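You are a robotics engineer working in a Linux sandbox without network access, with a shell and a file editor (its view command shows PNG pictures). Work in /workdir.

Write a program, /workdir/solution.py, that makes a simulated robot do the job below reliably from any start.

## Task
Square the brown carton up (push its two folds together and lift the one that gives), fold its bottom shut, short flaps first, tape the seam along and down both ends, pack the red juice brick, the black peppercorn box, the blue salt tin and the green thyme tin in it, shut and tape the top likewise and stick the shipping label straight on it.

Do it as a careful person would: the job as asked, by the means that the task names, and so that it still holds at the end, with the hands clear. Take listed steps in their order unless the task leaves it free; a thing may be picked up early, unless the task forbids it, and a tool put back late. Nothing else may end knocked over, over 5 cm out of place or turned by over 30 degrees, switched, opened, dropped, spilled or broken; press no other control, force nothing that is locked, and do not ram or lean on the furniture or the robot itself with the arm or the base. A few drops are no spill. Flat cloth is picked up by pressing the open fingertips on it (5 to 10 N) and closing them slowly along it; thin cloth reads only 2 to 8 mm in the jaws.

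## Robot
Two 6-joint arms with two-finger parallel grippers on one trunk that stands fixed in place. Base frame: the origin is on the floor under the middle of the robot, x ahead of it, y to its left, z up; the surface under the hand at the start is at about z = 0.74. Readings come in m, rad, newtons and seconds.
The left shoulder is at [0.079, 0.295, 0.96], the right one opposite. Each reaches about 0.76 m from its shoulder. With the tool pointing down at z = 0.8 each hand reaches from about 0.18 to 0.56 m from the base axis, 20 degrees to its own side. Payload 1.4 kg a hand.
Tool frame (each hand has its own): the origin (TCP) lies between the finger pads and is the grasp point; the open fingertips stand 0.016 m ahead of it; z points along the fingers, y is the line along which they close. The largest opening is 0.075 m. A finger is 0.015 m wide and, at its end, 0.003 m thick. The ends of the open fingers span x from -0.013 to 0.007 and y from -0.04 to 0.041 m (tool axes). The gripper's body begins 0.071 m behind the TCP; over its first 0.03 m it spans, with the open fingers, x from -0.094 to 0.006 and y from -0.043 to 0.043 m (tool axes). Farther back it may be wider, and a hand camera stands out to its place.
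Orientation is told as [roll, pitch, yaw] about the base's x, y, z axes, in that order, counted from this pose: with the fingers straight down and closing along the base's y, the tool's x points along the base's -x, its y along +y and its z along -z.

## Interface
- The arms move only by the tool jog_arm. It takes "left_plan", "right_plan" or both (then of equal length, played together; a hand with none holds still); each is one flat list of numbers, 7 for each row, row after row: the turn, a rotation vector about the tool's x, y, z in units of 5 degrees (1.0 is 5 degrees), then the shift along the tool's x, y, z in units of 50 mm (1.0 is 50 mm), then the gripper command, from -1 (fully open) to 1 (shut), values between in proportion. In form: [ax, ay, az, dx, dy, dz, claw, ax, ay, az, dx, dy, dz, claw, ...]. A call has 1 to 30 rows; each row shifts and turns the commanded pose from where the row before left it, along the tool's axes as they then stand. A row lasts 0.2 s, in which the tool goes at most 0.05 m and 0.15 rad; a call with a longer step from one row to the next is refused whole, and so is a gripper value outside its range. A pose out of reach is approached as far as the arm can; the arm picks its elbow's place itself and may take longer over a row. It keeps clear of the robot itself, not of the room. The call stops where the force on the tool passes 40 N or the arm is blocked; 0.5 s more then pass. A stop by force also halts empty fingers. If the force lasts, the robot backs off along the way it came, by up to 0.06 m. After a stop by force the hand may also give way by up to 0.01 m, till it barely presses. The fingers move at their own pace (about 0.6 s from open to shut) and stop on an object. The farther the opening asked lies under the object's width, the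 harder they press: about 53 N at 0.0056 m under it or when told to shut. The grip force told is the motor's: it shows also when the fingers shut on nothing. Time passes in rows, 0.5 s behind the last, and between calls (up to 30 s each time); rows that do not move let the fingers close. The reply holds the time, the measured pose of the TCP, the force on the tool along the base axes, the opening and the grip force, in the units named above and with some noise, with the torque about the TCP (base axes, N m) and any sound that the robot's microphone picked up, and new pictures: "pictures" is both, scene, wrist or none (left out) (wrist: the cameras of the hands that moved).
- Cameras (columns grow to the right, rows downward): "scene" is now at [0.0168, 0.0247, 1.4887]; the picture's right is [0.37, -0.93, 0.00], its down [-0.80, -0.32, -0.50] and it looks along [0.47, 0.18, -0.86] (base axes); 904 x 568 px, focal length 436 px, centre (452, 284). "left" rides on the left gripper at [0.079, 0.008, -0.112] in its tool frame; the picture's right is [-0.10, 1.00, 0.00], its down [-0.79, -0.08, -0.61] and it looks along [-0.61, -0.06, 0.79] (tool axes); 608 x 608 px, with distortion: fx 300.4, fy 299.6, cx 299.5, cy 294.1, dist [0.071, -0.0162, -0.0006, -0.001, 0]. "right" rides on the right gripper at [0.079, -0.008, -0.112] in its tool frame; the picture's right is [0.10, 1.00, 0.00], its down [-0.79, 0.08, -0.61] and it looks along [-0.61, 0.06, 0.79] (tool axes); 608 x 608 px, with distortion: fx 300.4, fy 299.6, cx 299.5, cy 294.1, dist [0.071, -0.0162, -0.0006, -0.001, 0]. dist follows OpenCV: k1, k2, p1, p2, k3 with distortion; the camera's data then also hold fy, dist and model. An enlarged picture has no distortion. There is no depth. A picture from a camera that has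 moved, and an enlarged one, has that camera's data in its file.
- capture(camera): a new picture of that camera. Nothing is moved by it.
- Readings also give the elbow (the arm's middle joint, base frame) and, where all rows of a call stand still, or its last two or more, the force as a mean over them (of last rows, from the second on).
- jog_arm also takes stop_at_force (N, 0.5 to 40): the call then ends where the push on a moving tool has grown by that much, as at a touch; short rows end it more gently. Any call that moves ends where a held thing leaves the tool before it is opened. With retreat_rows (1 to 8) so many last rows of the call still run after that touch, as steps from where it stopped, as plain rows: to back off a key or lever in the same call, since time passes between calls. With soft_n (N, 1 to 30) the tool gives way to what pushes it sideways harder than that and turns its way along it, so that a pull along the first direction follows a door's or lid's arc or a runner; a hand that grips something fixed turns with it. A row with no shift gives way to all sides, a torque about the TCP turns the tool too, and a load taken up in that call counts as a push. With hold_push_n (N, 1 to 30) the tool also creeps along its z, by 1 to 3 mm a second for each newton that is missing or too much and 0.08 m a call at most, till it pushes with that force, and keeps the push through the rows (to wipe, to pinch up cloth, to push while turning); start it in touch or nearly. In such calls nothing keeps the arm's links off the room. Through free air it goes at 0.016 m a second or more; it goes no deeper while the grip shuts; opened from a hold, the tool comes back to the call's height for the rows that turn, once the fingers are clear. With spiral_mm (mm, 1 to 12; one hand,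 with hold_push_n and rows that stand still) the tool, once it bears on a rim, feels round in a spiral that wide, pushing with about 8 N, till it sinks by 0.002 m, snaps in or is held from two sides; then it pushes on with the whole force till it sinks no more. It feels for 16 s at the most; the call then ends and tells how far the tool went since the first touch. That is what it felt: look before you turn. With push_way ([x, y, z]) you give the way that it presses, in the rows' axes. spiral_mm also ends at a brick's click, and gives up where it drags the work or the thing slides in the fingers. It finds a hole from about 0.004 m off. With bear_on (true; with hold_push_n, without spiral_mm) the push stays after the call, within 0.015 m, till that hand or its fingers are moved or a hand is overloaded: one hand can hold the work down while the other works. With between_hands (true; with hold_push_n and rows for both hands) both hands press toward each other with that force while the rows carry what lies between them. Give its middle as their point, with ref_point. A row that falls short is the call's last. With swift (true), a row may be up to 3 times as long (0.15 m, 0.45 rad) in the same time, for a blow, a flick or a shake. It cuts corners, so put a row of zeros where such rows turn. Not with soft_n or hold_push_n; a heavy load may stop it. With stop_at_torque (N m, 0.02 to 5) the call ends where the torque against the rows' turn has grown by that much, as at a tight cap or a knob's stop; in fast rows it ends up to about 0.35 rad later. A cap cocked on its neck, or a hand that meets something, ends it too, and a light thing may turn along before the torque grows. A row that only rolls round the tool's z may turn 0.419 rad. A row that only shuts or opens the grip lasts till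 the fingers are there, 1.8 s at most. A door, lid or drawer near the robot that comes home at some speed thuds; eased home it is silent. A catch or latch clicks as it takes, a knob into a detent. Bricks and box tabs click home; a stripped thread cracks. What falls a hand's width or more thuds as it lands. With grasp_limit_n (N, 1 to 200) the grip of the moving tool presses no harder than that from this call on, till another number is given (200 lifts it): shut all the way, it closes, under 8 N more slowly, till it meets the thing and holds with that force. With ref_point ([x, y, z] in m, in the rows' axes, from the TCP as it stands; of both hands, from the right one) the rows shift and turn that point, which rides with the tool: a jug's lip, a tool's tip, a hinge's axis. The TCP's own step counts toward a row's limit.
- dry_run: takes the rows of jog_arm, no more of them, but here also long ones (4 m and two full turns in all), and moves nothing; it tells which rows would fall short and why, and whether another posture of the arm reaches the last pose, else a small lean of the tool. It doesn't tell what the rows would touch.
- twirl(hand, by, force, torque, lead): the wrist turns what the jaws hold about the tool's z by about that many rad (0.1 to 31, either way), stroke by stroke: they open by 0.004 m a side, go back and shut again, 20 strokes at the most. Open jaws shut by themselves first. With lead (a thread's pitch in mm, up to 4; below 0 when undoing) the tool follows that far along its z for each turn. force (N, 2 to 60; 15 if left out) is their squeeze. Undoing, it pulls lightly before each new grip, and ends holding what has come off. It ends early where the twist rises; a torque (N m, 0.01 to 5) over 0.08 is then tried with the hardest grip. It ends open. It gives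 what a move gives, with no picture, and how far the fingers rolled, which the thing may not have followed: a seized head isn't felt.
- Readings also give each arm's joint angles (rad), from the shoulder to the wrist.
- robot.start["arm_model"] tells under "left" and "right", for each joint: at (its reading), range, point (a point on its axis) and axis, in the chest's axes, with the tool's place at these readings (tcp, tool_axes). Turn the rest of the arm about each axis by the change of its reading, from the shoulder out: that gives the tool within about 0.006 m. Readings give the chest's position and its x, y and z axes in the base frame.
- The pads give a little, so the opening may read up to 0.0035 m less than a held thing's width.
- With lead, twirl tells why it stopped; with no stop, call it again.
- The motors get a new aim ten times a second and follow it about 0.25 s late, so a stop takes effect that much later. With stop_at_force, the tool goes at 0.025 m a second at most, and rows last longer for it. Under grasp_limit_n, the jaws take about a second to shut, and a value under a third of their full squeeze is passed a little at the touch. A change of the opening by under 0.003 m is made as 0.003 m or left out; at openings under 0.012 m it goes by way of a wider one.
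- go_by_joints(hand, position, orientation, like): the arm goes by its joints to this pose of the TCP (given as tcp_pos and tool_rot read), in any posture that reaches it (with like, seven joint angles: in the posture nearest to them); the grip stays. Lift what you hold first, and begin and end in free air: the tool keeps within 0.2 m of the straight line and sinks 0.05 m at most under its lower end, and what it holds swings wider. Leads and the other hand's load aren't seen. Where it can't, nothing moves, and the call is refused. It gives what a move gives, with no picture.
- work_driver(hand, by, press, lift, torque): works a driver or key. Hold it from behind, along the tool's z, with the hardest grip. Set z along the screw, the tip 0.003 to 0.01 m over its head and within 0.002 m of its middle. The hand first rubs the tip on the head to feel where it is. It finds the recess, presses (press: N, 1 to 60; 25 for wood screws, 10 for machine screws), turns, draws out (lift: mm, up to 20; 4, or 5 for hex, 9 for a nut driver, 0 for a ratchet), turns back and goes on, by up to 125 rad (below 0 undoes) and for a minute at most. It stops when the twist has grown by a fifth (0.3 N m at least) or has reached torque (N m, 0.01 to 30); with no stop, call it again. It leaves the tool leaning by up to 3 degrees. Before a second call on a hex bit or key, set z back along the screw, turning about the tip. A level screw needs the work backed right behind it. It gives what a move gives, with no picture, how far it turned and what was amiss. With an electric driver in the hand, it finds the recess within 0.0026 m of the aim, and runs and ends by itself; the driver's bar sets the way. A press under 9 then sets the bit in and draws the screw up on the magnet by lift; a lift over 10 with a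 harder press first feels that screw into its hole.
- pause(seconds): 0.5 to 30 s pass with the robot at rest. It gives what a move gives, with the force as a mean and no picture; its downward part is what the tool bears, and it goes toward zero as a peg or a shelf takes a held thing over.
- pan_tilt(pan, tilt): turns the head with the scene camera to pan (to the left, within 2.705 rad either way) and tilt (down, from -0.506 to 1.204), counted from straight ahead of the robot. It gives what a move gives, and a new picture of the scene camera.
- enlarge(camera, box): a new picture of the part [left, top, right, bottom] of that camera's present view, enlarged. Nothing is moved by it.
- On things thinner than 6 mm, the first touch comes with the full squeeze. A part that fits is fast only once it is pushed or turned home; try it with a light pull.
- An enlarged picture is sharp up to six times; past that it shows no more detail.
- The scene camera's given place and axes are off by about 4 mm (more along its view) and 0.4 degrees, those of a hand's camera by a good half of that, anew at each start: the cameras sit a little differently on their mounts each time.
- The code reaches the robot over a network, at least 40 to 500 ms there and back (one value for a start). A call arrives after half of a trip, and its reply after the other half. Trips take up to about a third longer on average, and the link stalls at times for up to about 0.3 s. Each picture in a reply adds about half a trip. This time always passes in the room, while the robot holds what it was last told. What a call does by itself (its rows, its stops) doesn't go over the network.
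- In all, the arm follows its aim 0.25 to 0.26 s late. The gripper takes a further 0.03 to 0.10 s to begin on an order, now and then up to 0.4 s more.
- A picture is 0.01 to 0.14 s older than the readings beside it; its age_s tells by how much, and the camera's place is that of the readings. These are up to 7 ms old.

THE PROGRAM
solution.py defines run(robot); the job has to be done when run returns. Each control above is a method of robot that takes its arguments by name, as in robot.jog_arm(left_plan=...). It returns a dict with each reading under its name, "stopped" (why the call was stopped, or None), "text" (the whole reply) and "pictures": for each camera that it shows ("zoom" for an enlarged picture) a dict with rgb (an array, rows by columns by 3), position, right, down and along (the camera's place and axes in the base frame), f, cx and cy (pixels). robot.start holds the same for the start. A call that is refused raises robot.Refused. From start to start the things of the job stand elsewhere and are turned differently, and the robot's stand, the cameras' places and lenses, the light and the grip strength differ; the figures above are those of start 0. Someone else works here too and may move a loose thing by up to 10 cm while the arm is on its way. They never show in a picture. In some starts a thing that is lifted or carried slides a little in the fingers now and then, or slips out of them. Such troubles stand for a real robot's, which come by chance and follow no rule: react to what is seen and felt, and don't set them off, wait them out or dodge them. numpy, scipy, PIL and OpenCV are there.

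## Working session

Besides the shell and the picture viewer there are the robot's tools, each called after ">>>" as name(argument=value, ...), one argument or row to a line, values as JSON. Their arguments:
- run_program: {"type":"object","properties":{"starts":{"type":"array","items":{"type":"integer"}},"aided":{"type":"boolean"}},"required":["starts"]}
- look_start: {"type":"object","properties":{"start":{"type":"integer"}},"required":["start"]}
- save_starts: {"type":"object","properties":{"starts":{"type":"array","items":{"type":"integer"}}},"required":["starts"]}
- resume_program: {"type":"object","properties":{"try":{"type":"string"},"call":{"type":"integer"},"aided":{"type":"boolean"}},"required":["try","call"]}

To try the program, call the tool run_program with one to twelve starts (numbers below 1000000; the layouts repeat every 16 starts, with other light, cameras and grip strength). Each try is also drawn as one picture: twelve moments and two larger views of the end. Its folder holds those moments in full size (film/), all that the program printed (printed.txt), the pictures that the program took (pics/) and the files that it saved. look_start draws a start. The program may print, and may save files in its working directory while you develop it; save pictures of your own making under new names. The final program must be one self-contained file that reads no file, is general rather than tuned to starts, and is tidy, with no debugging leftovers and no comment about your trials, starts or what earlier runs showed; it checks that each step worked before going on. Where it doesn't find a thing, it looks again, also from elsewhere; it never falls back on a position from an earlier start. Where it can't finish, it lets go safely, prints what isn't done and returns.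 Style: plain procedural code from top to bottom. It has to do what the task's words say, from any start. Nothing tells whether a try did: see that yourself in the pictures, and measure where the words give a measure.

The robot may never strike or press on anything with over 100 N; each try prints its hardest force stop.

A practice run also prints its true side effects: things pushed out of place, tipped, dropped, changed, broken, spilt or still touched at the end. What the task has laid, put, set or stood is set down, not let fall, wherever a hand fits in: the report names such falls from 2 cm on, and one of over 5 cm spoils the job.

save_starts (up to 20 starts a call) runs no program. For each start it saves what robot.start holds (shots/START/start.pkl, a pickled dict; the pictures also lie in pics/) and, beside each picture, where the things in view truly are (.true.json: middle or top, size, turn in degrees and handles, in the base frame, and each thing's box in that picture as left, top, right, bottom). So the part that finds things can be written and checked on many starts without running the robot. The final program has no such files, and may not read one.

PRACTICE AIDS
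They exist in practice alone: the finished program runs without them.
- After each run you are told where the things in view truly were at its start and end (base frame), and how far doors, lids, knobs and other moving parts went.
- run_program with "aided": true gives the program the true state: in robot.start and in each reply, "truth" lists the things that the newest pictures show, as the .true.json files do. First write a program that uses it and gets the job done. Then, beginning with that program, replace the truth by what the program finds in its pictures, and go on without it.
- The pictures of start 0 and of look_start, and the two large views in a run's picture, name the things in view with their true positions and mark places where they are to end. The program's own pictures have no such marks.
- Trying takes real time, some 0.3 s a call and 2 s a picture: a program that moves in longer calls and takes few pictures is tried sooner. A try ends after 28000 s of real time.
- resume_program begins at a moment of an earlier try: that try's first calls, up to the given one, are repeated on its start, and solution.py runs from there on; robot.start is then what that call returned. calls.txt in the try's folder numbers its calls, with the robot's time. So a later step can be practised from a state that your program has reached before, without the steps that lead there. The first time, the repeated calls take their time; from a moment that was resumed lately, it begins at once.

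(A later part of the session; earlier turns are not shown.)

```bash
cd /workdir && cat src/a_arm.py
```

```text
import itertools
import re
import cv2
import numpy as np
from scipy.spatial.transform import Rotation
HANDS = ('left', 'right')
OTHER = {'left': 'right', 'right': 'left'}
TABLE = 0.74
D = np.pi / 180
S = {}
class Failed(Exception): pass
def V(*a): return np.array(a, float)
X, Y, Z = np.eye(3)
DOWN = np.diag([-1., 1., -1.])
def norm(v): return np.linalg.norm(v, axis=-1)
def unit(v): return np.asarray(v, float) / norm(v)[..., None]
def expm(w): return cv2.Rodrigues(np.asarray(w, float))[0]
def logm(R): return Rotation.from_matrix(R).as_rotvec()
def rx(a): return expm(X * a)
def ry(a): return expm(Y * a)
def rz(a): return expm(Z * a)
def wrap(a): return (a + np.pi) % (2 * np.pi) - np.pi
def heading(v): return np.arctan2(v[1], v[0])
def level(a): return V(np.cos(a), np.sin(a), 0)
def axes(z, x):
    z = unit(z); x = unit(np.asarray(x, float) - np.dot(x, z) * z)
    return np.column_stack([x, np.cross(z, x), z])
def frame(R, p):
    T = np.eye(4); T[:3, :3] = R; T[:3, 3] = p
    return T
def inv(T): return frame(T[:3, :3].T, -T[:3, :3].T @ T[:3, 3])
def at(T, *p): return np.asarray(p[0] if len(p) == 1 else p, float) @ T[:3, :3].T + T[:3, 3]
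def shifted(T, d): return frame(T[:3, :3], T[:3, 3] + d)
def between(a, b, t): return frame(a[:3, :3] @ expm(logm(a[:3, :3].T @ b[:3, :3]) * t), a[:3, 3] + (b[:3, 3] - a[:3, 3]) * t)
# ---- the arms; a pose is the frame of the fingertips
BASE = {'left': V(0.06, 0.3, 0.96), 'right': V(0.06, -0.3, 0.96)}
UPPER, FORE, FORE_BEND, LINK = 0.264, np.hypot(0.245, 0.06), np.arctan2(0.06, 0.245), 0.074
TCP = V(0, 0, -0.016)
WRIST = V(-0.044, 0, -0.1823)
LOW = V(-2.58, -1.535, 0.035, -1.535, -1.535, -2.059)
HIGH = V(2.58, 2.059, 3.054, 1.535, 1.535, 2.059)
STIFF = V(80, 80, 80, 10, 10, 10)
SAG = 0.12
S['fix'] = {h: np.zeros(24) for h in HANDS}
def dot(a, b): return np.sum(a * b, -1)
def ideal_joints(hand, T):
    T = np.asarray(T); x, z = T[..., :3, 0], T[..., :3, 2]
    w = T[..., :3, 3] + T[..., :3, :3] @ WRIST - BASE[hand]
    turn = np.arctan2(w[..., 1], w[..., 0])
    out = np.stack([np.cos(turn), np.sin(turn), 0 * turn], -1)
    swing = np.arcsin(np.clip(dot(z, np.cross(Z, out)), -1, 1))
    dip = np.arctan2(-z[..., 2], dot(z, out))
    r, h = dot(w, out) - 0.02 - LINK * np.cos(dip), w[..., 2] + LINK * np.sin(dip)
    d = np.hypot(r, h)
    bend = np.arccos(np.clip((d * d - UPPER ** 2 - FORE ** 2) / (2 * UPPER * FORE), -1, 1))
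    shoulder = np.arctan2(r, h) - np.arctan2(FORE * np.sin(bend), UPPER + FORE * np.cos(bend))
    x0 = -np.sin(dip)[..., None] * out - np.cos(dip)[..., None] * Z
    q = np.stack([turn, shoulder, bend + FORE_BEND, wrap(dip + np.pi / 2 - shoulder - bend - FORE_BEND), swing, np.arctan2(dot(np.cross(x0, x), z), dot(x0, x))], -1)
    return q, d
def ideal_links(hand, q):
    q = np.asarray(q, float)[..., None]; c, s = np.cos, np.sin
    out = c(q[..., 0, :]) * X + s(q[..., 0, :]) * Y
    lean = lambda a: s(a) * out + c(a) * Z
    a = q[..., 1, :] + q[..., 2, :]; b = a + q[..., 3, :]
    shoulder = BASE[hand] + 0.02 * out
    elbow = shoulder + UPPER * lean(q[..., 1, :])
    f = elbow + FORE * lean(a - FORE_BEND); w = f + LINK * lean(b)
    z = lean(b) * c(q[..., 4, :]) + np.cross(Z, out) * s(q[..., 4, :]); x0 = lean(b + np.pi / 2)
    x = x0 * c(q[..., 5, :]) + np.cross(z, x0) * s(q[..., 5, :])
    T = np.zeros(q.shape[:-2] + (4, 4)); T[..., 3, 3] = 1
    T[..., :3, :3] = np.stack([x, np.cross(z, x), z], -1); T[..., :3, 3] = w - T[..., :3, :3] @ WRIST
    balls = [shoulder + (elbow - shoulder) * t for t in (0.5, 0.75, 1)] + [f - t * lean(a) for t in (0.22, 0.16, 0.11, 0.055, 0)] + [w - 0.062 * x0, (w + f) / 2 - 0.03 * x0]
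    return T, np.stack(balls, -2)
ARM_RADII = V(0.06, 0.06, 0.05, 0.08, 0.045, 0.042, 0.04, 0.044, 0.04, 0.034)
def nudge(x): return frame(expm(x[:3]), x[3:])
def slack(q, fix):
    """How far the joints truly stand from their readings: a fixed part and the sag under the arm's weight."""
    a = q[..., 1] + q[..., 2]; b = a + q[..., 3]
    wrist = 1.1 * np.sin(b); elbow = wrist + 4.4 * np.sin(a - FORE_BEND)
    load = np.stack([0 * a, elbow + 7.8 * np.sin(q[..., 1]), elbow, wrist, 0.43 * np.cos(b) * np.sin(q[..., 4]), 0 * a], -1)
    return fix[:6] + (SAG + fix[6:12]) * load / STIFF
def seat(hand, fix): return shifted(nudge(fix[12:18]), BASE[hand] - expm(fix[12:15]) @ BASE[hand])
def links(hand, q, fix=None):
    """True poses for joint readings, and the middles of the balls that cover the arm."""
    fix = S['fix'][hand] if fix is None else fix; q = np.asarray(q, float)
    T, arm = ideal_links(hand, q + slack(q, fix)); B = seat(hand, fix)
    return B @ T, at(B, arm)
def fk(hand, q): return links(hand, q)[0]
def ik(hand, T):
    """Joint readings for true poses, and how far (rad) they keep from the arm's limits."""
    q, d = ideal_joints(hand, inv(seat(hand, S['fix'][hand])) @ np.asarray(T)); q = q - slack(q - slack(q, S['fix'][hand]), S['fix'][hand])
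    return q, np.minimum(np.minimum(q - LOW, HIGH - q).min(-1), (UPPER + FORE - d) * 10)
FINGER = np.array([(0.002, 0.001, -0.003, 0.003), (-0.008, 0.001, -0.003, 0.003), (0.001, 0.002, -0.016, 0.004), (-0.014, 0.002, -0.016, 0.004), (0, 0.003, -0.031, 0.005), (-0.022, 0.003, -0.031, 0.005),
                   (-0.002, 0.007, -0.051, 0.008), (-0.02, 0.007, -0.051, 0.008), (-0.038, 0.007, -0.051, 0.008), (-0.058, 0.009, -0.066, 0.01), (-0.006, 0.014, -0.076, 0.014), (-0.04, 0.014, -0.076, 0.014), (-0.078, 0.012, -0.079, 0.013)])
PALM = np.array([(-0.044, 0, -0.182, 0.033), (-0.044, 0, -0.146, 0.031), (0.085, 0, -0.138, 0.02), (0.055, 0, -0.143, 0.013), (0.033, 0, -0.145, 0.012), (0.01, 0, -0.147, 0.012)]
                + [(x, y, -0.103, 0.017) for x in (-0.078, -0.044, -0.01) for y in (-0.028, 0, 0.028)])
def hand_balls(width, held=None):
    one = FINGER + V(0, width / 2, 0, 0)
    return np.vstack([np.stack([one, one * V(1, -1, 1, 1)], 1).reshape(-1, 4), PALM] + ([] if held is None else [held]))
def balls(hand, q, width=None, fix=None):
    T, arm = links(hand, q, fix)
    b = hand_balls(S['width'][hand] if width is None else width, S['held'][hand] if fix is None else None)
    return np.concatenate([b[:, :3] @ np.swapaxes(T[..., :3, :3], -1, -2) + T[..., None, :3, 3], arm], -2), np.r_[b[:, 3], ARM_RADII]
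def carry(hand, T, b): S['held'][hand] = None if b is None else np.column_stack([at(T, b[:, :3]), b[:, 3]])
def box(T, *size): return T, V(*size) / 2
def box_gap(b, P):
    d = np.abs((P - b[0][..., None, :3, 3]) @ b[0][..., :3, :3]) - b[1]
    return norm(np.maximum(d, 0)) + np.minimum(d.max(-1), 0)
# The robot keeps its arms out of this box, as they stand by their readings.
BODY = box(frame(np.eye(3), (0, 0, 0.8)), 0.318, 0.876, 0.19)
AS_READ = np.r_[np.zeros(6), np.full(6, -SAG), np.zeros(12)]
def off_body(hand, q, width=None):
    P, r = balls(hand, q, width, AS_READ)
    return (box_gap(BODY, P) - r).min(-1)
def gap(hand, q, width=None, touch=(), skip=(), tips=16, other=None, carton=None):
    """The least room (m) round the arm. The fingertips may touch the things in touch; those in skip don't count."""
    P, r = balls(hand, q, width); least = np.full(P.shape[:-2], 1.0)
    for name, boxes in {**S['things'], **({'carton': carton} if carton else {})}.items():
        if name in skip: continue
        k = tips if name in touch else 0
        for b in boxes: least = np.minimum(least, (box_gap(b, P[..., k:, :]) - r[k:]).min(-1))
    if 'arm' not in skip:
        O, o = balls(OTHER[hand], np.reshape([joints(OTHER[hand]), S['aim'][OTHER[hand]]] if other is None else other, (-1, 6))); O, o = O.reshape(-1, 3), np.tile(o, len(O))
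        d2 = dot(P, P)[..., None] + dot(O, O) - 2 * P @ O.T
        least = np.minimum(least, (np.sqrt(np.maximum(d2, 0)) - r[:, None] - o).min((-1, -2)) - S['apart'])
    n = len(r) - len(ARM_RADII)
    own = norm(P[..., :n, None, :] - P[..., None, n:n + 3, :]) - r[:n, None] - 0.05; shoulders = norm(P[..., :n, None, :] - np.array(list(BASE.values()))) - r[:n, None] - 0.068
    return np.min([least, own.min((-1, -2)), shoulders.min((-1, -2)), off_body(hand, q, width)], 0)
def jacobian(hand, q, point=V(0, 0, 0)):
    T = fk(hand, q + 1e-4 * np.vstack([np.zeros(6), np.eye(6)]))
    p = T[:, :3, 3] + T[:, :3, :3] @ point
    return np.hstack([p[1:] - p[0], logm(T[1:, :3, :3] @ T[0, :3, :3].T)]).T / 1e-4
def give(hand, q, force, point=V(0, 0, 0)):
    """How far the soft joints yield while the hand pushes with this force, short of where the robot deems the arm blocked."""
    J = jacobian(hand, q, point)[:3]; yielded = J.T @ force / STIFF
    return yielded * min(1, 0.1 / (norm(J @ yielded) + 1e-9))
def droop(hand, Q):
    """How far the joints yield under what the hand holds."""
    return np.array([give(hand, q, *S['load'][hand]) if S['load'][hand] else 0 * q for q in Q])
def felt(hand, point=V(0, 0, 0)):
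    q = joints(hand)
    return np.linalg.lstsq(jacobian(hand, q, point)[:3].T / STIFF[:, None], S['aim'][hand] - q, rcond=None)[0]
# ---- calls
def reading(hand):
    r = S['last']; R = Rotation.from_euler('xyz', r[hand + '_tool_rot']).as_matrix() @ DOWN
    return frame(R, r[hand + '_tcp_pos'] - R @ TCP)
def pose(hand): return fk(hand, joints(hand))
def tip(hand): return pose(hand)[:3, 3]
def joints(hand): return ideal_joints(hand, reading(hand))[0]
def opening(hand): return S['last'][hand + '_opening']
def begin(robot):
    S.update(robot=robot, last=robot.start, n=0, apart=0.005, missed=[], busy=[], heard='', adrift=set(), held={h: None for h in HANDS}, load={h: None for h in HANDS}, taken={h: None for h in HANDS}, rng=np.random.default_rng(0), head=np.zeros(6), at={}, kind={}, taped=np.zeros(2, bool))
    S['mount'] = {h: inv(reading(h)) @ camera_frame(robot.start['pictures'][h]) for h in HANDS if h in robot.start['pictures']}; S['size'] = 904, 568
    S['aim'], S['sent'] = [{h: joints(h) for h in HANDS} for _ in range(2)]
    S['width'] = {h: min(opening(h), 0.075) for h in HANDS}
    S['things'] = {'table': [box(frame(np.eye(3), (0.5, 0, TABLE - 0.1)), 3, 3, 0.2)], 'plate': [box(frame(np.eye(3), (0, 0, 0.87)), 0.314, 0.82, 0.05)],
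                   'mast': [box(frame(np.eye(3), (-0.04, 0, 1.25)), 0.08, 0.08, 0.7)]}
def call(name, **kw):
    S['n'] += 1  # dev
    try: r = getattr(S['robot'], name)(**kw)
    except S['robot'].Refused as error: raise Failed('the robot refuses: %s' % error)
    if 'left_tcp_pos' in r: S['last'] = r
    S['heard'] += ' '.join(re.findall('heard:(.*)', r['text']))
    truth()  # dev
    return r
def note(hand, sent): S['sent'][hand] = sent; S['aim'][hand] = sent - droop(hand, [sent - droop(hand, [sent])[0]])[0]
def play(ways, speed=0.24, widths=None, rest=0, **kw):
    """Send the arms' aims through lists of joint angles of equal length."""
    S['width'].update(widths or {})
    ways = {h: np.vstack([S['sent'][h], np.clip(w + droop(h, w), LOW + V(0, 0, 0.4, 0, 0, 0) + 0.02, HIGH - 0.02)]) for h, w in ways.items()}
    n = len(next(iter(ways.values()))); fine = np.linspace(0, n - 1, 8 * n - 7)
    along = lambda w, t: np.stack([np.interp(t, np.arange(n), c) for c in w.T], -1)
    cost = np.full(len(fine) - 1, 1e-6)
    for h, w in ways.items():
        Q = along(w, fine); T = fk(h, Q)
        turn = norm(logm(np.swapaxes(T[:-1, :3, :3], 1, 2) @ T[1:, :3, :3]))
        cost = np.max([cost, norm(np.diff(T[:, :3, 3] + T[:, :3, :3] @ TCP, axis=0)) / 0.2 / speed, turn / min(0.14, speed * 1.2), np.abs(np.diff(Q, axis=0)).max(1) / 0.2], 0)
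    total = np.r_[0, np.cumsum(cost)]
    times = np.r_[np.interp(np.linspace(0, total[-1], int(np.ceil(total[-1] * 1.03)) + 1), total, fine), [n - 1] * rest]
    ways = {h: along(w, times) for h, w in ways.items()}
    for i in range(0, len(times) - 1, 30):
        plans = {}
        for h, w in ways.items():
            T = ideal_links(h, w[i:i + 31])[0] @ frame(np.eye(3), TCP); step = np.linalg.inv(T[:-1]) @ T[1:]
            claw = np.full(len(step), np.clip(1 - S['width'][h] / 0.0375, -1, 1))
            plans[h + '_plan'] = np.column_stack([logm(step[:, :3, :3]) / (5 * D), step[:, :3, 3] / 0.05, claw]).ravel().tolist()
        r = call('jog_arm', **plans, **kw)
        for h, w in ways.items(): note(h, w[i:i + 31][-1])
        extra = [l for l in r['text'].split('\n') if not l.startswith(('t:', 'left_', 'right_', 'chest', 'head', 'stops so far', 'left joints', 'right joints'))]  # dev
        P('#%d t=%.1f' % (S['n'], r['t']), ' | '.join('%s p=%s F=%s o=%.4f' % (h[0], tip(h), np.round(felt(h), 1), opening(h)) for h in ways), *extra)  # dev
        if r['stopped'] or 'out of reach' in r['text']:
            P('!!', r['stopped'], *[(np.round(w[i], 2), np.round(w[min(i + int(re.search(r'row (\d+)', r['stopped'] or r['text'])[1]), len(w) - 1)], 2), np.round(joints(h), 2), r[h + '_joint angles']) for h, w in ways.items() if r['stopped']])  # dev
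            bearing = {h: [S['aim'][h]] for h in HANDS if h not in ways and norm(felt(h)) > 3}
            row = min(i + int(re.search(r'row (\d+)', r['stopped'] or r['text'])[1]), len(times) - 1)
            for h in HANDS if r['stopped'] else ways: note(h, joints(h) if r['stopped'] else ways[h][row - ("robot's body" in r['text'])]); S['adrift'].add(h)
            P('   ft', *[S['last'][h + '_ft_force'] for h in HANDS])  # dev
            if 'left the tool' in r['text'] and all(S['held'][h] is None for h in ways):
                if bearing: play(bearing)
                return play({h: w[row:] for h, w in ways.items()}, speed, **kw)
            short = re.search(r'short by ([\d.]+) m and ([\d.]+) rad', r['text'])
            if r['stopped'] or not short or float(short[1]) > 0.01 or float(short[2]) > 0.15:
                S['apart'] += 0.008 * ('other arm' in r['text'])
                raise Failed(r['stopped'] or 'out of reach')
            return play({h: w[row + 1:] for h, w in ways.items()}, speed, **kw) if row + 1 < len(times) else r
    return r
def line(hand, poses, start=None, step=0.012):
    """Joint angles along straight lines through the poses."""
    way, a = [], fk(hand, S['aim'][hand]) if start is None else start
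    for b in poses:
        n = int(max(norm(b[:3, 3] - a[:3, 3]) / step, norm(logm(a[:3, :3].T @ b[:3, :3])) / 0.08)) + 1
        way += [between(a, b, (k + 1) / n) for k in range(n)]; a = b
    q, m = ik(hand, way)
    if m.min() < 0: P('UNREACHABLE', hand, q[m.argmin()], m.min())  # dev
    return q
def go(hand, *poses, speed=0.1, width=None, **kw):
    return play({hand: line(hand, poses)}, speed, None if width is None else {hand: width}, **kw)
def jaws(hand, width, **kw): return play({hand: [S['aim'][hand]]}, widths={hand: width}, **kw)
def bear(hand, T, force=0 * Z, point=0 * Z):
    """The aims with which the hand stands at these poses while it pushes with these forces, or with less where the aims would lie in the robot's body."""
    q = ik(hand, np.reshape(T, (-1, 4, 4)))[0]; aims = [a + np.outer(np.linspace(1, 0.4, 7), give(hand, a, f, point)) for a, f in zip(q, np.broadcast_to(force, (len(q), 3)))]
    return [Q[np.minimum(off_body(hand, Q), 0.004).argmax()] for Q in aims]
def push(hand, T, force, speed=0.06, point=0 * Z, **kw): return play({hand: bear(hand, T, force, point)}, speed, **kw)
def servo(hand, T, times=2, speed=0.06, limit=15):
    """Go to a pose, making up for what the joints lag, with no more than this force."""
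    goal = ik(hand, T)[0]; off = S['aim'][hand] - joints(hand)
    for i in range(times):
        if i: off = S['aim'][hand] - goal + 0.9 * (goal - joints(hand))
        force = norm(np.linalg.lstsq(jacobian(hand, goal)[:3].T / STIFF[:, None], off, rcond=None)[0])
        play({hand: [goal + off * min(1, limit / (force + 1e-9))]}, speed)
def route(hand, a, b, room=0.025, **kw):
    """A free way through joint space from a to b; near its ends it may be as tight as they are."""
    ends = gap(hand, np.array([a, b]), **kw); rng = S['rng']
    def free(u, v):
        Q = np.linspace(u, v, int(np.abs(u - v).max() / 0.04) + 2)
        need = np.minimum(room, np.minimum(ends[0] - 0.002 + 0.05 * norm(Q - a), ends[1] - 0.002 + 0.05 * norm(Q - b)))
        return (gap(hand, Q, **kw) >= need).all()
    if free(a, b): return [b]
    trees = [[(a, None)], [(b, None)]]
    def trace(node): return [] if node is None else trace(node[1]) + [node[0]]
    for k in range(1200):
        one, two = trees[k % 2], trees[1 - k % 2]
        goal = np.clip(a + (b - a) * rng.random() + rng.normal(size=6) * rng.choice([0.2, 0.5, 1.0]) + V(0, -0.2, 0, 0, 0, 0), LOW + V(0.1, 0.8, 0.7, 0.1, 0.3, 0.1), HIGH - V(0.1, 0.1, 0.3, 0.1, 0.3, 0.1))
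        near = min(one, key=lambda n: norm(n[0] - goal)); q = near[0] + (goal - near[0]) * min(1, 0.5 / norm(goal - near[0]))
        if not free(near[0], q): continue
        one.append((q, near)); meet = min(two, key=lambda n: norm(n[0] - q))
        if free(q, meet[0]):
            way = trace(one[-1]) + trace(meet)[::-1]; way = way[::-1] if k % 2 else way
            for _ in range(30):
                way = [p for u, v in zip(way, way[1:]) for p in ([u, (u + v) / 2] if len(way) < 6 else [u])] + [b]
                i, j = sorted(rng.choice(len(way), 2, replace=False))
                if j > i + 1 and free(way[i], way[j]): way = way[:i + 1] + way[j:]
            return way[1:]
    if room > 0.005: return route(hand, a, b, room / 2.5, **kw)
    P('TROUBLE route', np.round(a, 2), np.round(b, 2), ends, why(hand, fk(hand, np.array([a, b])), 0.02, **kw), [f.name for f in __import__('traceback').extract_stack()[-5:-2]])  # dev
    raise Failed('no free way for the %s hand' % hand)
def travel(hand, goal, width=None, speed=0.24, **kw):
    q = ik(hand, goal)[0] if np.ndim(goal) == 2 else goal
    wide = max(S['width'][hand], width or 0) if width is None or norm(q - S['aim'][hand]) < 0.8 else width
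    play({hand: route(hand, S['aim'][hand], q, width=wide, **kw)}, speed, None if width is None else {hand: width})
    if hand in S['adrift']: settle(hand, S['sent'][hand]); S['adrift'].remove(hand)
def settle(hand, q):
    """Tell the robot outright where the hand is to stand, as rows only say how it moves."""
    T = ideal_links(hand, q)[0]; turn = Rotation.from_matrix(T[:3, :3] @ DOWN).as_euler('xyz')
    call('go_by_joints', hand=hand, position=at(T, TCP).tolist(), orientation=turn.tolist(), like=list(S['last'][hand + '_joint angles'])); note(hand, q)
    P('sync', hand, np.round(felt(hand), 1), S['last']['t'], S['last']['text'][:150])  # dev
def ways(make, *ranges):
    """The lists of poses that make gives for all settings, and a small price for those that come later in their ranges."""
    index = list(itertools.product(*[range(len(r)) for r in ranges]))
    WHICH.append([[r[i] for r, i in zip(ranges, k)] for k in index])  # dev
    return np.array([make(*[r[i] for r, i in zip(ranges, k)]) for k in index]), np.sum(index, 1) * 3e-4, WHICH[-1]
def pick(hand, T, options, enough=0.02, force=None, **kw):
    """The best of these ways, laid into the frame T, and its room and reach as a share of enough; a force must not bend the wrist too far."""
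    poses = T @ options[0]; q, m = ik(hand, poses)
    score = np.minimum(m.min(1) * 0.1, (1.5 - np.abs(np.diff(q, axis=1)).max((1, 2), initial=0)) * 0.1); ok = score > 0
    if ok.any(): score[ok] = np.minimum(score[ok], gap(hand, q[ok], **kw).min(1))
    if force is not None: score[ok] = np.minimum(score[ok], [0.07 * (0.22 - norm(force @ jacobian(hand, Q[len(Q) // 2])[:3] / STIFF)) for Q in q[ok]])
    score = np.minimum(score, enough) - ~ok; k = (score - options[1]).argmax()
    if not S.get('quiet'): P('  chose', hand, options[2][k], round(score[k], 4), why(hand, poses[k], enough, **kw))  # dev
    return poses[k], score[k] / enough
def aim_axes(lean, toward, camera):
    """Fingers tilted by lean from straight down toward a heading, with the camera on the side of another heading."""
    return expm(level(toward - np.pi / 2) * lean) @ rz(camera + np.pi) @ DOWN
def tool(lean, toward, camera, *p):
    """A pose with the fingers tilted from straight down toward a heading, and the camera so far round from that heading, in degrees."""
    return frame(aim_axes(lean * D, toward * D, (toward + camera) * D), p[0] if len(p) == 1 else p)
def place(x, y, turn): return frame(rz(turn), V(x, y, TABLE))
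CORNERS = np.array(list(itertools.product((-1, 1), repeat=3)), float)
GRID = np.array(list(itertools.product(np.linspace(-1, 1, 7), np.linspace(-1, 1, 5), [0])))
def clearance(boxes, own='carton'):
    """The least room between these boards and the other things."""
    P = np.vstack([at(T, GRID * half) for T, half in boxes])
    others = [b for name, group in S['things'].items() if name != own for b in group[name == 'table':]]
    O = np.vstack([at(T, CORNERS * half) for T, half in others])
    return min([box_gap(b, P).min() for b in others] + [box_gap(b, O).min() for b in boxes])
def inside(P):
    """How far these points keep from the table's edges."""
    return (TOP[1][:2] - np.abs(at(inv(S['at']['table']), P)[..., :2])).min()
def search(rate, choices, prices):
    """The choice with the best rating less its price; a rating is 1 at most."""
    best = -np.inf, None
    quiet = S.get('quiet'); S['quiet'] = True  # dev
    for k in np.argsort(prices):
        if 1 - prices[k] <= best[0]: break
        worst = 1
        for r in rate(choices[k]):
            worst = min(worst, r)
            if worst - prices[k] <= best[0]: break
        else: best = worst - prices[k], choices[k], worst
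    S['quiet'] = quiet  # dev
    if not quiet: P('  search', np.round(best[2], 2), 'price %.2f' % (best[2] - best[0]))  # dev
    return best[1:]
```

```bash
cd /workdir && cat src/c_find.py && cat src/z_dev.py
```

```text
# ---- the things, and where they are
LENGTH, WIDTH, HEIGHT, FLAP, BOARD = 0.21, 0.15, 0.106, 0.0755, 0.0035
LABEL = V(0.114, 0.076)
ITEMS = {'red juice brick': V(0.085, 0.048, 0.036), 'blue salt tin': V(0.052, 0.052, 0.04), 'green thyme tin': V(0.046, 0.046, 0.038), 'black peppercorn box': V(0.068, 0.044, 0.03)}
def offset(*p): return frame(np.eye(3), p)
def panels(K, skew=np.pi / 2, flaps=np.zeros((2, 4))):
    """The carton's boards as boxes: 4 walls (front, left, back, right), their bottom flaps, their top flaps."""
    d = V(-np.cos(skew), np.sin(skew), 0) * WIDTH / 2
    ring = [-X * LENGTH / 2 - d, X * LENGTH / 2 - d, X * LENGTH / 2 + d, -X * LENGTH / 2 + d]
    walls, lids = [], [[], []]
    for i in range(4):
        p, q = ring[i], ring[(i + 1) % 4]; u = unit(q - p); out = V(u[1], -u[0], 0); mid = (p + q + out * BOARD) / 2; h = HEIGHT / 2 - 0.004 * (i % 2)
        walls.append(box(K @ frame(np.transpose([u, Z, out]), mid), norm(q - p), 2 * h, BOARD))
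        for end, up in enumerate((-1, 1)):
            c, s = np.cos(flaps[end][i]), np.sin(flaps[end][i]); v = c * up * Z - s * out
            lids[end].append(box(K @ frame(np.transpose([u, v, c * up * out + s * Z]), mid + up * h * Z + v * FLAP / 2), norm(q - p) - 0.006, FLAP, BOARD))
    return walls + lids[0] + lids[1]
def lying(C, skew):
    """The frame of the carton lying on its front wall. C is that wall's frame: x toward the top flaps, y toward the left fold."""
    R = C[:3, [1, 2, 0]]
    return frame(R, C[:3, 3] + BOARD * Z + R @ V(-np.cos(skew), np.sin(skew), 0) * WIDTH / 2)
TOP = box(offset(0, 0, -0.012), 0.7, 0.95, 0.024)
LEAFLET = box(frame(ry(-60 * D), (0.076, 0, 0.132)), 0.305, 0.42, 0.003)
FEEDER, PEEL_BAR = box(offset(0.032, 0, -0.0375), 0.104, 0.12, 0.075), box(offset(-0.026, 0, -0.004), 0.014, 0.1, 0.008)
ROLL, HANDLE = box(offset(0.0345, 0.0075, 0), 0.108, 0.108, 0.048), box(offset(-0.089, -0.017, 0), 0.125, 0.019, 0.028)
SHEET = box(offset(0, -WIDTH / 2, 0.005), HEIGHT + 2 * FLAP, LENGTH + WIDTH, 0.01)
# For each kind: its colour, its height, its plates to scan for, its bodies, the turns to try, its obstacles.
KINDS = {'table': ('grey', 0, [TOP], solids([TOP]), np.arange(-60, 61, 2.5), [box(offset(0, 0, -0.1), 4, 4, 0.2), box(offset(0, 0.625, 0), 4, 0.3, 4), box(offset(0.5, 0, 0), 0.3, 4, 4), box(offset(0, -1.005, 0), 0.7, 1, 0.085)]),
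         'leaflet': ('white', 0, [LEAFLET], solids([LEAFLET]), np.arange(-30, 31, 5), [LEAFLET, box(offset(0.14, 0, 0.08), 0.1, 0.42, 0.16)]),
         'label': ('white', 0.075, [box(np.eye(4), *LABEL, 0)], solids([box(np.eye(4), *LABEL, 0.0005)]), np.arange(-60, 61, 8), [FEEDER, PEEL_BAR, box(offset(-0.045, 0, 0), 0.024, 0.08, 0.004)]),
         'gun': ('brown', 0.029, [ROLL, HANDLE], solids([ROLL], CYLINDER) + solids([HANDLE]), np.arange(0, 360, 6),
                 [box(offset(0.0345, 0.0075, 0), 0.11, 0.11, 0.058), box(offset(0.12, -0.03, 0), 0.07, 0.065, 0.058), box(offset(-0.09, -0.017, 0), 0.13, 0.024, 0.034)]),
         'carton': ('brown', 0, [SHEET], solids(panels(lying(np.eye(4), 2 * D), 2 * D)), np.arange(-90, 90, 4), [SHEET])}
def item_kinds(name):
    """The ways in which an item can rest on the table, the upright one first."""
    colour, size = name.split()[0], ITEMS[name]; round_ = name.endswith('tin')
    for R in (np.eye(3), rx(90 * D), ry(90 * D))[:3 - round_]:
        whole = box(np.eye(4), *np.abs(R @ size)); turns = [0] if round_ and R[2, 2] > 0.5 else np.arange(0, 180, 15)
        yield colour, whole[1][2], [whole], solids([box(frame(R, 0 * Z), *size)], CYLINDER if round_ else CORNERS), np.array(turns), [whole]
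def set_thing(name, T, kind=None):
    S['kind'][name] = kind = kind or S['kind'][name]; S['at'][name] = T = T if len(kind[4]) > 1 else offset(*T[:3, 3]); S['things'][name] = [(T @ B, half) for B, half in kind[5]]
def slots_show(pics, C):
    """How dark the slots between the flat carton's flaps are, if it lies in this frame."""
    lines = at(C, np.array([[(x * side, LENGTH / 2 - WIDTH + y, 0.012) for y in np.arange(-0.012, 0.0121, 0.001)] for x in np.arange(0.065, 0.12, 0.005) for side in (1, -1)]))
    light = np.vstack([sample(np.where(pic['hidden'], np.nan, tone(pic, 'white')), pixel(pic, lines), np.nan) for pic in pics])
    return np.nansum(np.median(light, 1) - light.min(1)) / max(np.isfinite(light).all(1).sum(), 1)
def without_others(name, pics):
    """These pictures with the other things hidden that stand up from the table."""
    others = [b for n in S['at'] if n not in (name, 'table') for b in solids(S['things'][n])]
    return [dict(pic, hidden=pic['hidden'] | paint(pic, others)) for pic in pics]
def kinds(name): return list(item_kinds(name)) if name in ITEMS else [KINDS[name]]
def likely(kind, pics, T, half):
    """The few frames in this rectangle where a thing of this kind is most likely to be, and how far off they may be."""
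    colour, height, plates, _, turns, _ = kind; margin = np.clip(max(half[1] for _, half in plates) / 8, 0.009, 0.02)
    return scan(pics, colour, plates, spread_over(frame(T[:3, :3], V(*T[:2, 3], TABLE + height)), half, margin), turns * D + heading(T[:3, 0]), margin), margin
def find(name, pics, T, half):
    """Search this rectangle for a thing: its frame, the share of its outline that is seen to fit, and its kind."""
    best = None, 0, None; pics = without_others(name, pics); half_turn = frame(rz(np.pi), -WIDTH * Y)
    doubts = {'carton': [half_turn], 'table': [offset(-0.05, 0, 0), offset(0.05, 0, 0)], 'leaflet': [offset(-0.09, 0, 0)]}.get(name, [])
    for kind in kinds(name):
        frames, margin = likely(kind, pics, T, half)
        for G, slack in itertools.product(frames + [G @ T for G in frames for T in doubts], (1.3 * margin, 2.2 * margin)):
            G, share = refine(pics, kind[0], kind[3], G, slack)
            if share > best[1] + 0.2 * (kind is not best[2]) and (name != 'carton' or slots_show(pics, G) > slots_show(pics, G @ half_turn)): best = G, share, kind
    return best
def views(hand, point, near, far, count=100000):
    """Free postures in which the hand's camera sees this point from between these distances."""
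    Q = S['rng'].uniform(LOW + V(0.5, 0.7, 0.6, 0.1, 0.15, 0.1), HIGH - V(0.9, 0.6, 0.3, 0.1, 0.15, 0.1), (count, 6))
    T = fk(hand, Q) @ S['mount'][hand]; v = point - T[:, :3, 3]; d = norm(v); v = unit(v)
    ok = (d > near) & (d < far) & (dot(v, T[:, :3, 2]) > np.cos(26 * D)) & (v[:, 2] < -0.55) & (dot(v, T[:, :3, 1]) < 0.1)
    ok &= np.min([box_gap(S['things']['plate'][0], point - v * d[:, None] * t) for t in np.linspace(0.2, 1, 9)], 0) > 0.03; Q = Q[ok]
    return Q[gap(hand, Q) > 0.05]
def look_at(point):
    """A picture of this point from the nearer hand's camera, clear of the fingers, or none."""
    hand = min(HANDS, key=lambda hand: norm(point - BASE[hand])); Q = views(hand, point, 0.25, 0.45)
    if not len(Q): return []
    T = fk(hand, Q) @ S['mount'][hand]; v = unit(point - T[:, :3, 3])
    travel(hand, Q[(norm(Q - S['aim'][hand]) * 0.1 + v[:, 2] + 1.5 * dot(v, T[:, :3, 1])).argmin()], 0.075, room=0.04)
    pic = look(hand); park(hand)
    return [pic]
def park(*hands):
    """Bring these hands, or both, out of the head's view of the table."""
    def park_one(hand):
        Q = np.array([(turn if hand == 'left' else -turn, back, 1.5, 1.25, 0, 0) for turn in (0.3, 0.15, 0, -0.15) for back in (-0.35, -0.55, -0.75)])
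        q = Q[np.minimum(gap(hand, Q, skip=['arm']), 0.045).argmax() if 'table' in S['at'] else 7]
        if norm(q - S['aim'][hand]) > 0.05: travel(hand, q)
    for hand in [hand for hand in hands or HANDS if attempt(park_one, hand)]: park_one(hand)
def looks(pics):
    """These pictures, then pictures with the head turned, then pictures of the table from the hands."""
    yield list(pics) or [look('scene')]
    park(); yield [turn_head(S['pan'] + turn, 1.1) for turn in (0.6, -0.6)] + [turn_head(S['pan'])]
    for x, y in ((-0.15, -0.3), (-0.2, 0.3), (0.1, -0.1), (-0.2, 0), (0.1, 0.3)) * ('table' in S['at']):
        pics = look_at(at(S['at']['table'], x, y, 0))
        if pics: yield pics
def middle_of(name):
    """The middle of a thing, and how far it reaches from there."""
    P = np.vstack([at(T, points) for T, points in solids(S['things'][name])]); middle = (P.min(0) + P.max(0)) / 2
    return middle, norm(P - middle).max()
SEEN = {'table': 0.45, 'leaflet': 0.5, 'carton': 0.4, 'label': 0.7, 'gun': 0.75}
def hunt(name, pics=()):
    """Search for a thing all over the table; a small one is made sure of in a close-up."""
    T, half = (S['at']['table'], TOP[1] - 0.03) if name != 'table' and 'table' in S['at'] else (place(0.45, -0.15, 0), V(0.35, 0.4))
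    for pics in looks(pics):
        for G in likely(kinds(name)[0], without_others(name, pics), T, half)[0] if name in (*ITEMS, 'gun') and 'q' not in pics[0] else [None]:
            G, share, kind = find(name, pics, T, half) if G is None else find(name, [close_up(G[:3, 3], 0.1 if name in ITEMS else 0.18)], G, V(0.036, 0.036))
            if share > 0.3 and ('q' in pics[0] or name in (*ITEMS, 'gun') and share < SEEN.get(name, 0.6)): G, share, kind = max(find(name, look_at(G[:3, 3]) or pics, G, V(0.08, 0.08)), (G, share, kind), key=lambda found: found[1])
            P('  hunt', name, round(share, 2))  # dev
            if share > SEEN.get(name, 0.6):
                versus(name, G)  # dev
                return set_thing(name, G, kind)
    raise Failed('the %s is not to be seen' % name)
def check(name, pics, slack=0.012, part=0.85):
    """Fit a thing near its last place; gives whether it is still there."""
    colour, _, _, bodies, _, _ = S['kind'][name]; T, share = refine(without_others(name, pics), colour, bodies, S['at'][name], slack, part)
    there = share > min(SEEN.get(name, 1), 0.6, part + 0.08)
    if there: set_thing(name, T)
    versus(name, T, '%.2f' % share)  # dev
    draw(pics[0], [[(T @ B, p) for B, p in bodies]], 'fit_%03d_%s.jpg' % (S['n'], name.split()[0]))  # dev
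    return there
def in_view(name, pic):
    """Whether little hides a thing's last place in this picture."""
    return sample(without_others(name, [pic])[0]['hidden'], pixel(pic, np.vstack([at(S['at'][name] @ B, points) for B, points in S['kind'][name][3]])), 1).mean() <= 0.25
def watch():
    """Look whether the loose things in view are still in their places, and find those that are not."""
    pic = look('scene'); pic['hidden'] |= paint(pic, solids(S['things']['carton']))
    for name in [name for name in S['at'] if name in (*ITEMS, 'gun') and in_view(name, pic)]:
        colour, _, _, bodies, _, _ = S['kind'][name]; T = S['at'][name]; G, share = refine(without_others(name, [pic]), colour, bodies, T, 0.01, 0.5)
        if share < 0.5 or norm((G - T)[:3, 3]) > 0.008:
            P('  watch', name, round(share, 2), np.round((G - T)[:3, 3], 3))  # dev
            locate(name)
def locate(name):
    """Measure closely where a thing is, and search for it if it is not at its last place."""
    for _ in range(3):
        middle, size = middle_of(name)
        if check(name, [close_up(middle, size + 0.03)]): return
        pics = look_at(middle)
        if pics and check(name, pics, 0.025): return
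        hunt(name)
    raise Failed('the %s cannot be made out' % name)
def calibrate_head():
    """Learn how the head's camera sits on its mount, from pictures of the flat carton with the head turned several ways."""
    C = S['at']['carton']; middle = at(C, SHEET[0][:3, 3]); bodies = KINDS['carton'][3]; pics = []
    for turn, tilt in ((0.6, 1.0), (0, 0.75), (-0.6, 1.0), (0, 1.2)):
        turn_head(heading(middle) + turn, tilt); pics.append(close_up(middle, 0.2))
    spread = np.r_[[0.35 * D] * 3, 0.003, 0.003, 0.005, 0.02, 0.02, 0.1]
    x, share = fit_outline(pics, 'brown', lambda x: [(slid(C, x[6:]) @ B, points) for B, points in bodies], np.zeros(9), spread, (24, 12, 6, 4, 4), lambda x, pic: pic['told'] @ nudge(x[:6]))
    if share > 0.5: S['head'] = x[:6]; set_thing('carton', slid(C, x[6:]))
    P('head', round(share, 2), np.round(x[:3] / D, 2), np.round(x[3:6] * 1e3, 1))  # dev
    turn_head(S['pan'])
    return share > 0.5
ARM_SPREAD = np.r_[V(1, 1, 1, 2.5, 2.5, 2.5) * D, [0.07] * 6, [0.6 * D] * 3, [0.006] * 3, [0.25 * D] * 3, [0.002] * 3]
def calibrate(hand, count=14):
    """Learn where the arm truly stands, from pictures of the flat carton that its camera takes in many postures."""
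    C = S['at']['carton']; bodies = [(C @ B, points) for B, points in KINDS['carton'][3]]; mount = S['mount'][hand]
    Q = views(hand, at(C, SHEET[0][:3, 3]), 0.27, 0.42, 300000); stops, pics = list(Q[:1]), []
    while len(stops) < min(count, len(Q)): stops.append(Q[np.min([norm((Q - q) * V(2, 2, 2, 1, 1, 0.7)) for q in stops], 0).argmax()])
    while stops:
        travel(hand, stops.pop(np.argmin([norm(q - S['aim'][hand]) for q in stops])), 0.075, room=0.04); pics.append(look(hand))
    park(hand)
    x, share = fit_outline(pics, 'brown', lambda x: bodies, np.zeros(24), ARM_SPREAD, (40, 40, 24, 12, 6, 4), lambda x, pic: links(hand, pic['q'], x)[0] @ mount @ nudge(x[18:]))
    P('calibrated', hand, len(Q), round(share, 2), np.round(x[:6] / D, 1), np.round(x[6:12], 2), np.round(x[12:15] / D, 1), np.round(x[15:18] * 1e3))  # dev
    if share > 0.5: S['fix'][hand] = x
    return share > 0.5
def survey():
    """Find the table and all that is on it, and learn the cameras' and the arms' errors."""
    S['pan'] = 0; S['things']['unseen'] = [box(offset(0, 0, TABLE), 3, 3, 0.08)]; park()
    hunt('carton', [turn_head(pan) for pan in (0.5, -0.6, 0)]); S['pan'] = heading(S['at']['carton'][:3, 3]) / 2
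    if not any(calibrate_head() or hunt('carton') for _ in range(3)): raise Failed('the head does not agree with its camera')
    pics = [turn_head(S['pan'] + turn) for turn in (0.5, -0.5, 0)]
    for name in ('table', 'leaflet', 'label'): hunt(name, pics)
    for hand in HANDS:
        for attempt in range(3):
            locate('carton'); before = S['at']['carton']; good = calibrate(hand); locate('carton')
            if good and norm((S['at']['carton'] - before)[:3, 3]) < 0.005: break
        else: raise Failed('the %s arm does not agree with its camera' % hand)
    for name in ('gun', *ITEMS): hunt(name)
    del S['things']['unseen']; S['home'] = dict(S['at']); set_carton(lying(S['at']['carton'], 2 * D), 2 * D, np.zeros((2, 4)))
# ---- practice only
WHICH = []
def why(hand, poses, enough, skip=(), force=None, **kw):
    q, m = ik(hand, np.array(poses)); names = list(S['things']) + ['arm']; out = {'reach': (round(m.min(), 2), int(m.argmin()), np.round(q[m.argmin()], 1).tolist())} if m.min() < enough * 10 else {}
    base = gap(hand, q, skip=names, **kw)
    for n in names + ['self']:
        g = gap(hand, q, skip=[k for k in names if k != n or k in skip], **kw); g = g if n == 'self' else np.where(g < base, g, 1)
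        if g.min() < enough: out[n] = (round(g.min(), 3), int(g.argmin()))
    return str(out).replace('np.float64', '')
TR = {}
def truth():
    T = {t['name'].replace('brown carton ', ''): t for t in S['last'].get('truth', [])}; TR.update(T)
    return T
def show(tag=''):
    T = truth(); c = T.get('brown carton')
    P('   T', tag, (c['centre'], c['yaw'], c['tilt']) if c else None, ' '.join('%s:%.0f' % (''.join(w[0] for w in n.split()), t['now']) for n, t in sorted(T.items()) if abs(t.get('now', 0)) > 2 and n not in ('back wall',)))
def true_frame(name): return frame(rz(TR[name]['yaw'] * D), TR[name]['centre'])
MARKS = {}
def mark(name):
    MARKS[name] = pickle.dumps(({k: v for k, v in S.items() if k not in ('robot', 'last')}, TR)); P('MARK', name, S['n'])
    pickle.dump(MARKS, open('marks.pkl', 'wb'))
def restore():
    import base64, zlib
    truth()
    if 'STATE' not in globals(): return 0
    s, t = pickle.loads(zlib.decompress(base64.b64decode(STATE[1]))); S.update(s); TR.update(t); S['sent'] = s.get('sent', dict(s['aim'])); S['taped'] = s['taped'] if np.ndim(s.get('taped')) else np.array([s['step'] > 5, s['step'] > 9])
    return S['step']
LAST = 99
import pickle
np.set_printoptions(suppress=True, precision=4, linewidth=200)
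LOG = []
def P(*a):
    if not LOG: LOG.append(open('log.txt', 'w'))
    print(*a, file=LOG[0], flush=True)
def loc(C,tag):
    show(tag);P('      ',*['%s %s %s'%(h[0],np.round(at(inv(C),tip(h)),3),np.round(C[:3,:3].T@felt(h),1)) for h in HANDS])
def draw(pic,solids,name):
    im=np.ascontiguousarray(pic['rgb'].astype(np.uint8)[:,:,::-1]);im[pic['hidden']>0,0]=140
    for group in solids:
        for u in outline(pic,group)[3]: cv2.circle(im,tuple(int(a) for a in u),1,(255,255,0),-1)
    cv2.imwrite(name,im)
def report(tag,pic=None):
    T,h=S['things']['carton'][0];c=truth().get('brown carton')
    P('  ==',tag,'front wall err',c and np.round((T[:3,3]-c['centre'])*1e3),'K',np.round(S['K'][:3,3],3),'long axis %.1f skew %.1f'%(heading(S['K'][:3,0])/D,S['skew']/D),np.round(S['flaps']/D).astype(int).tolist());show()
    if pic is not None: draw(pic,[solids(S['things']['carton'])],'fit_%03d.jpg'%S['n'])
def versus(name,T,tag=''):
    t=TR.get({'gun': 'red tape gun', 'label': 'shipping label', 'carton': 'brown carton'}.get(name, name))
    e=t and wrap(heading(T[:3,0])-t['yaw']*D-np.pi/2*(name in ('label','carton')))
    P('  at',name.split()[0],tag,np.round(T[:3,3],3),round(heading(T[:3,0])/D),*(('err',np.round((T[:3,3]-t['centre'])*1e3).astype(int),0 if 'tin' in name else round((wrap(2*e)/2 if name in ITEMS else e)/D,1)) if t else ()))
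```

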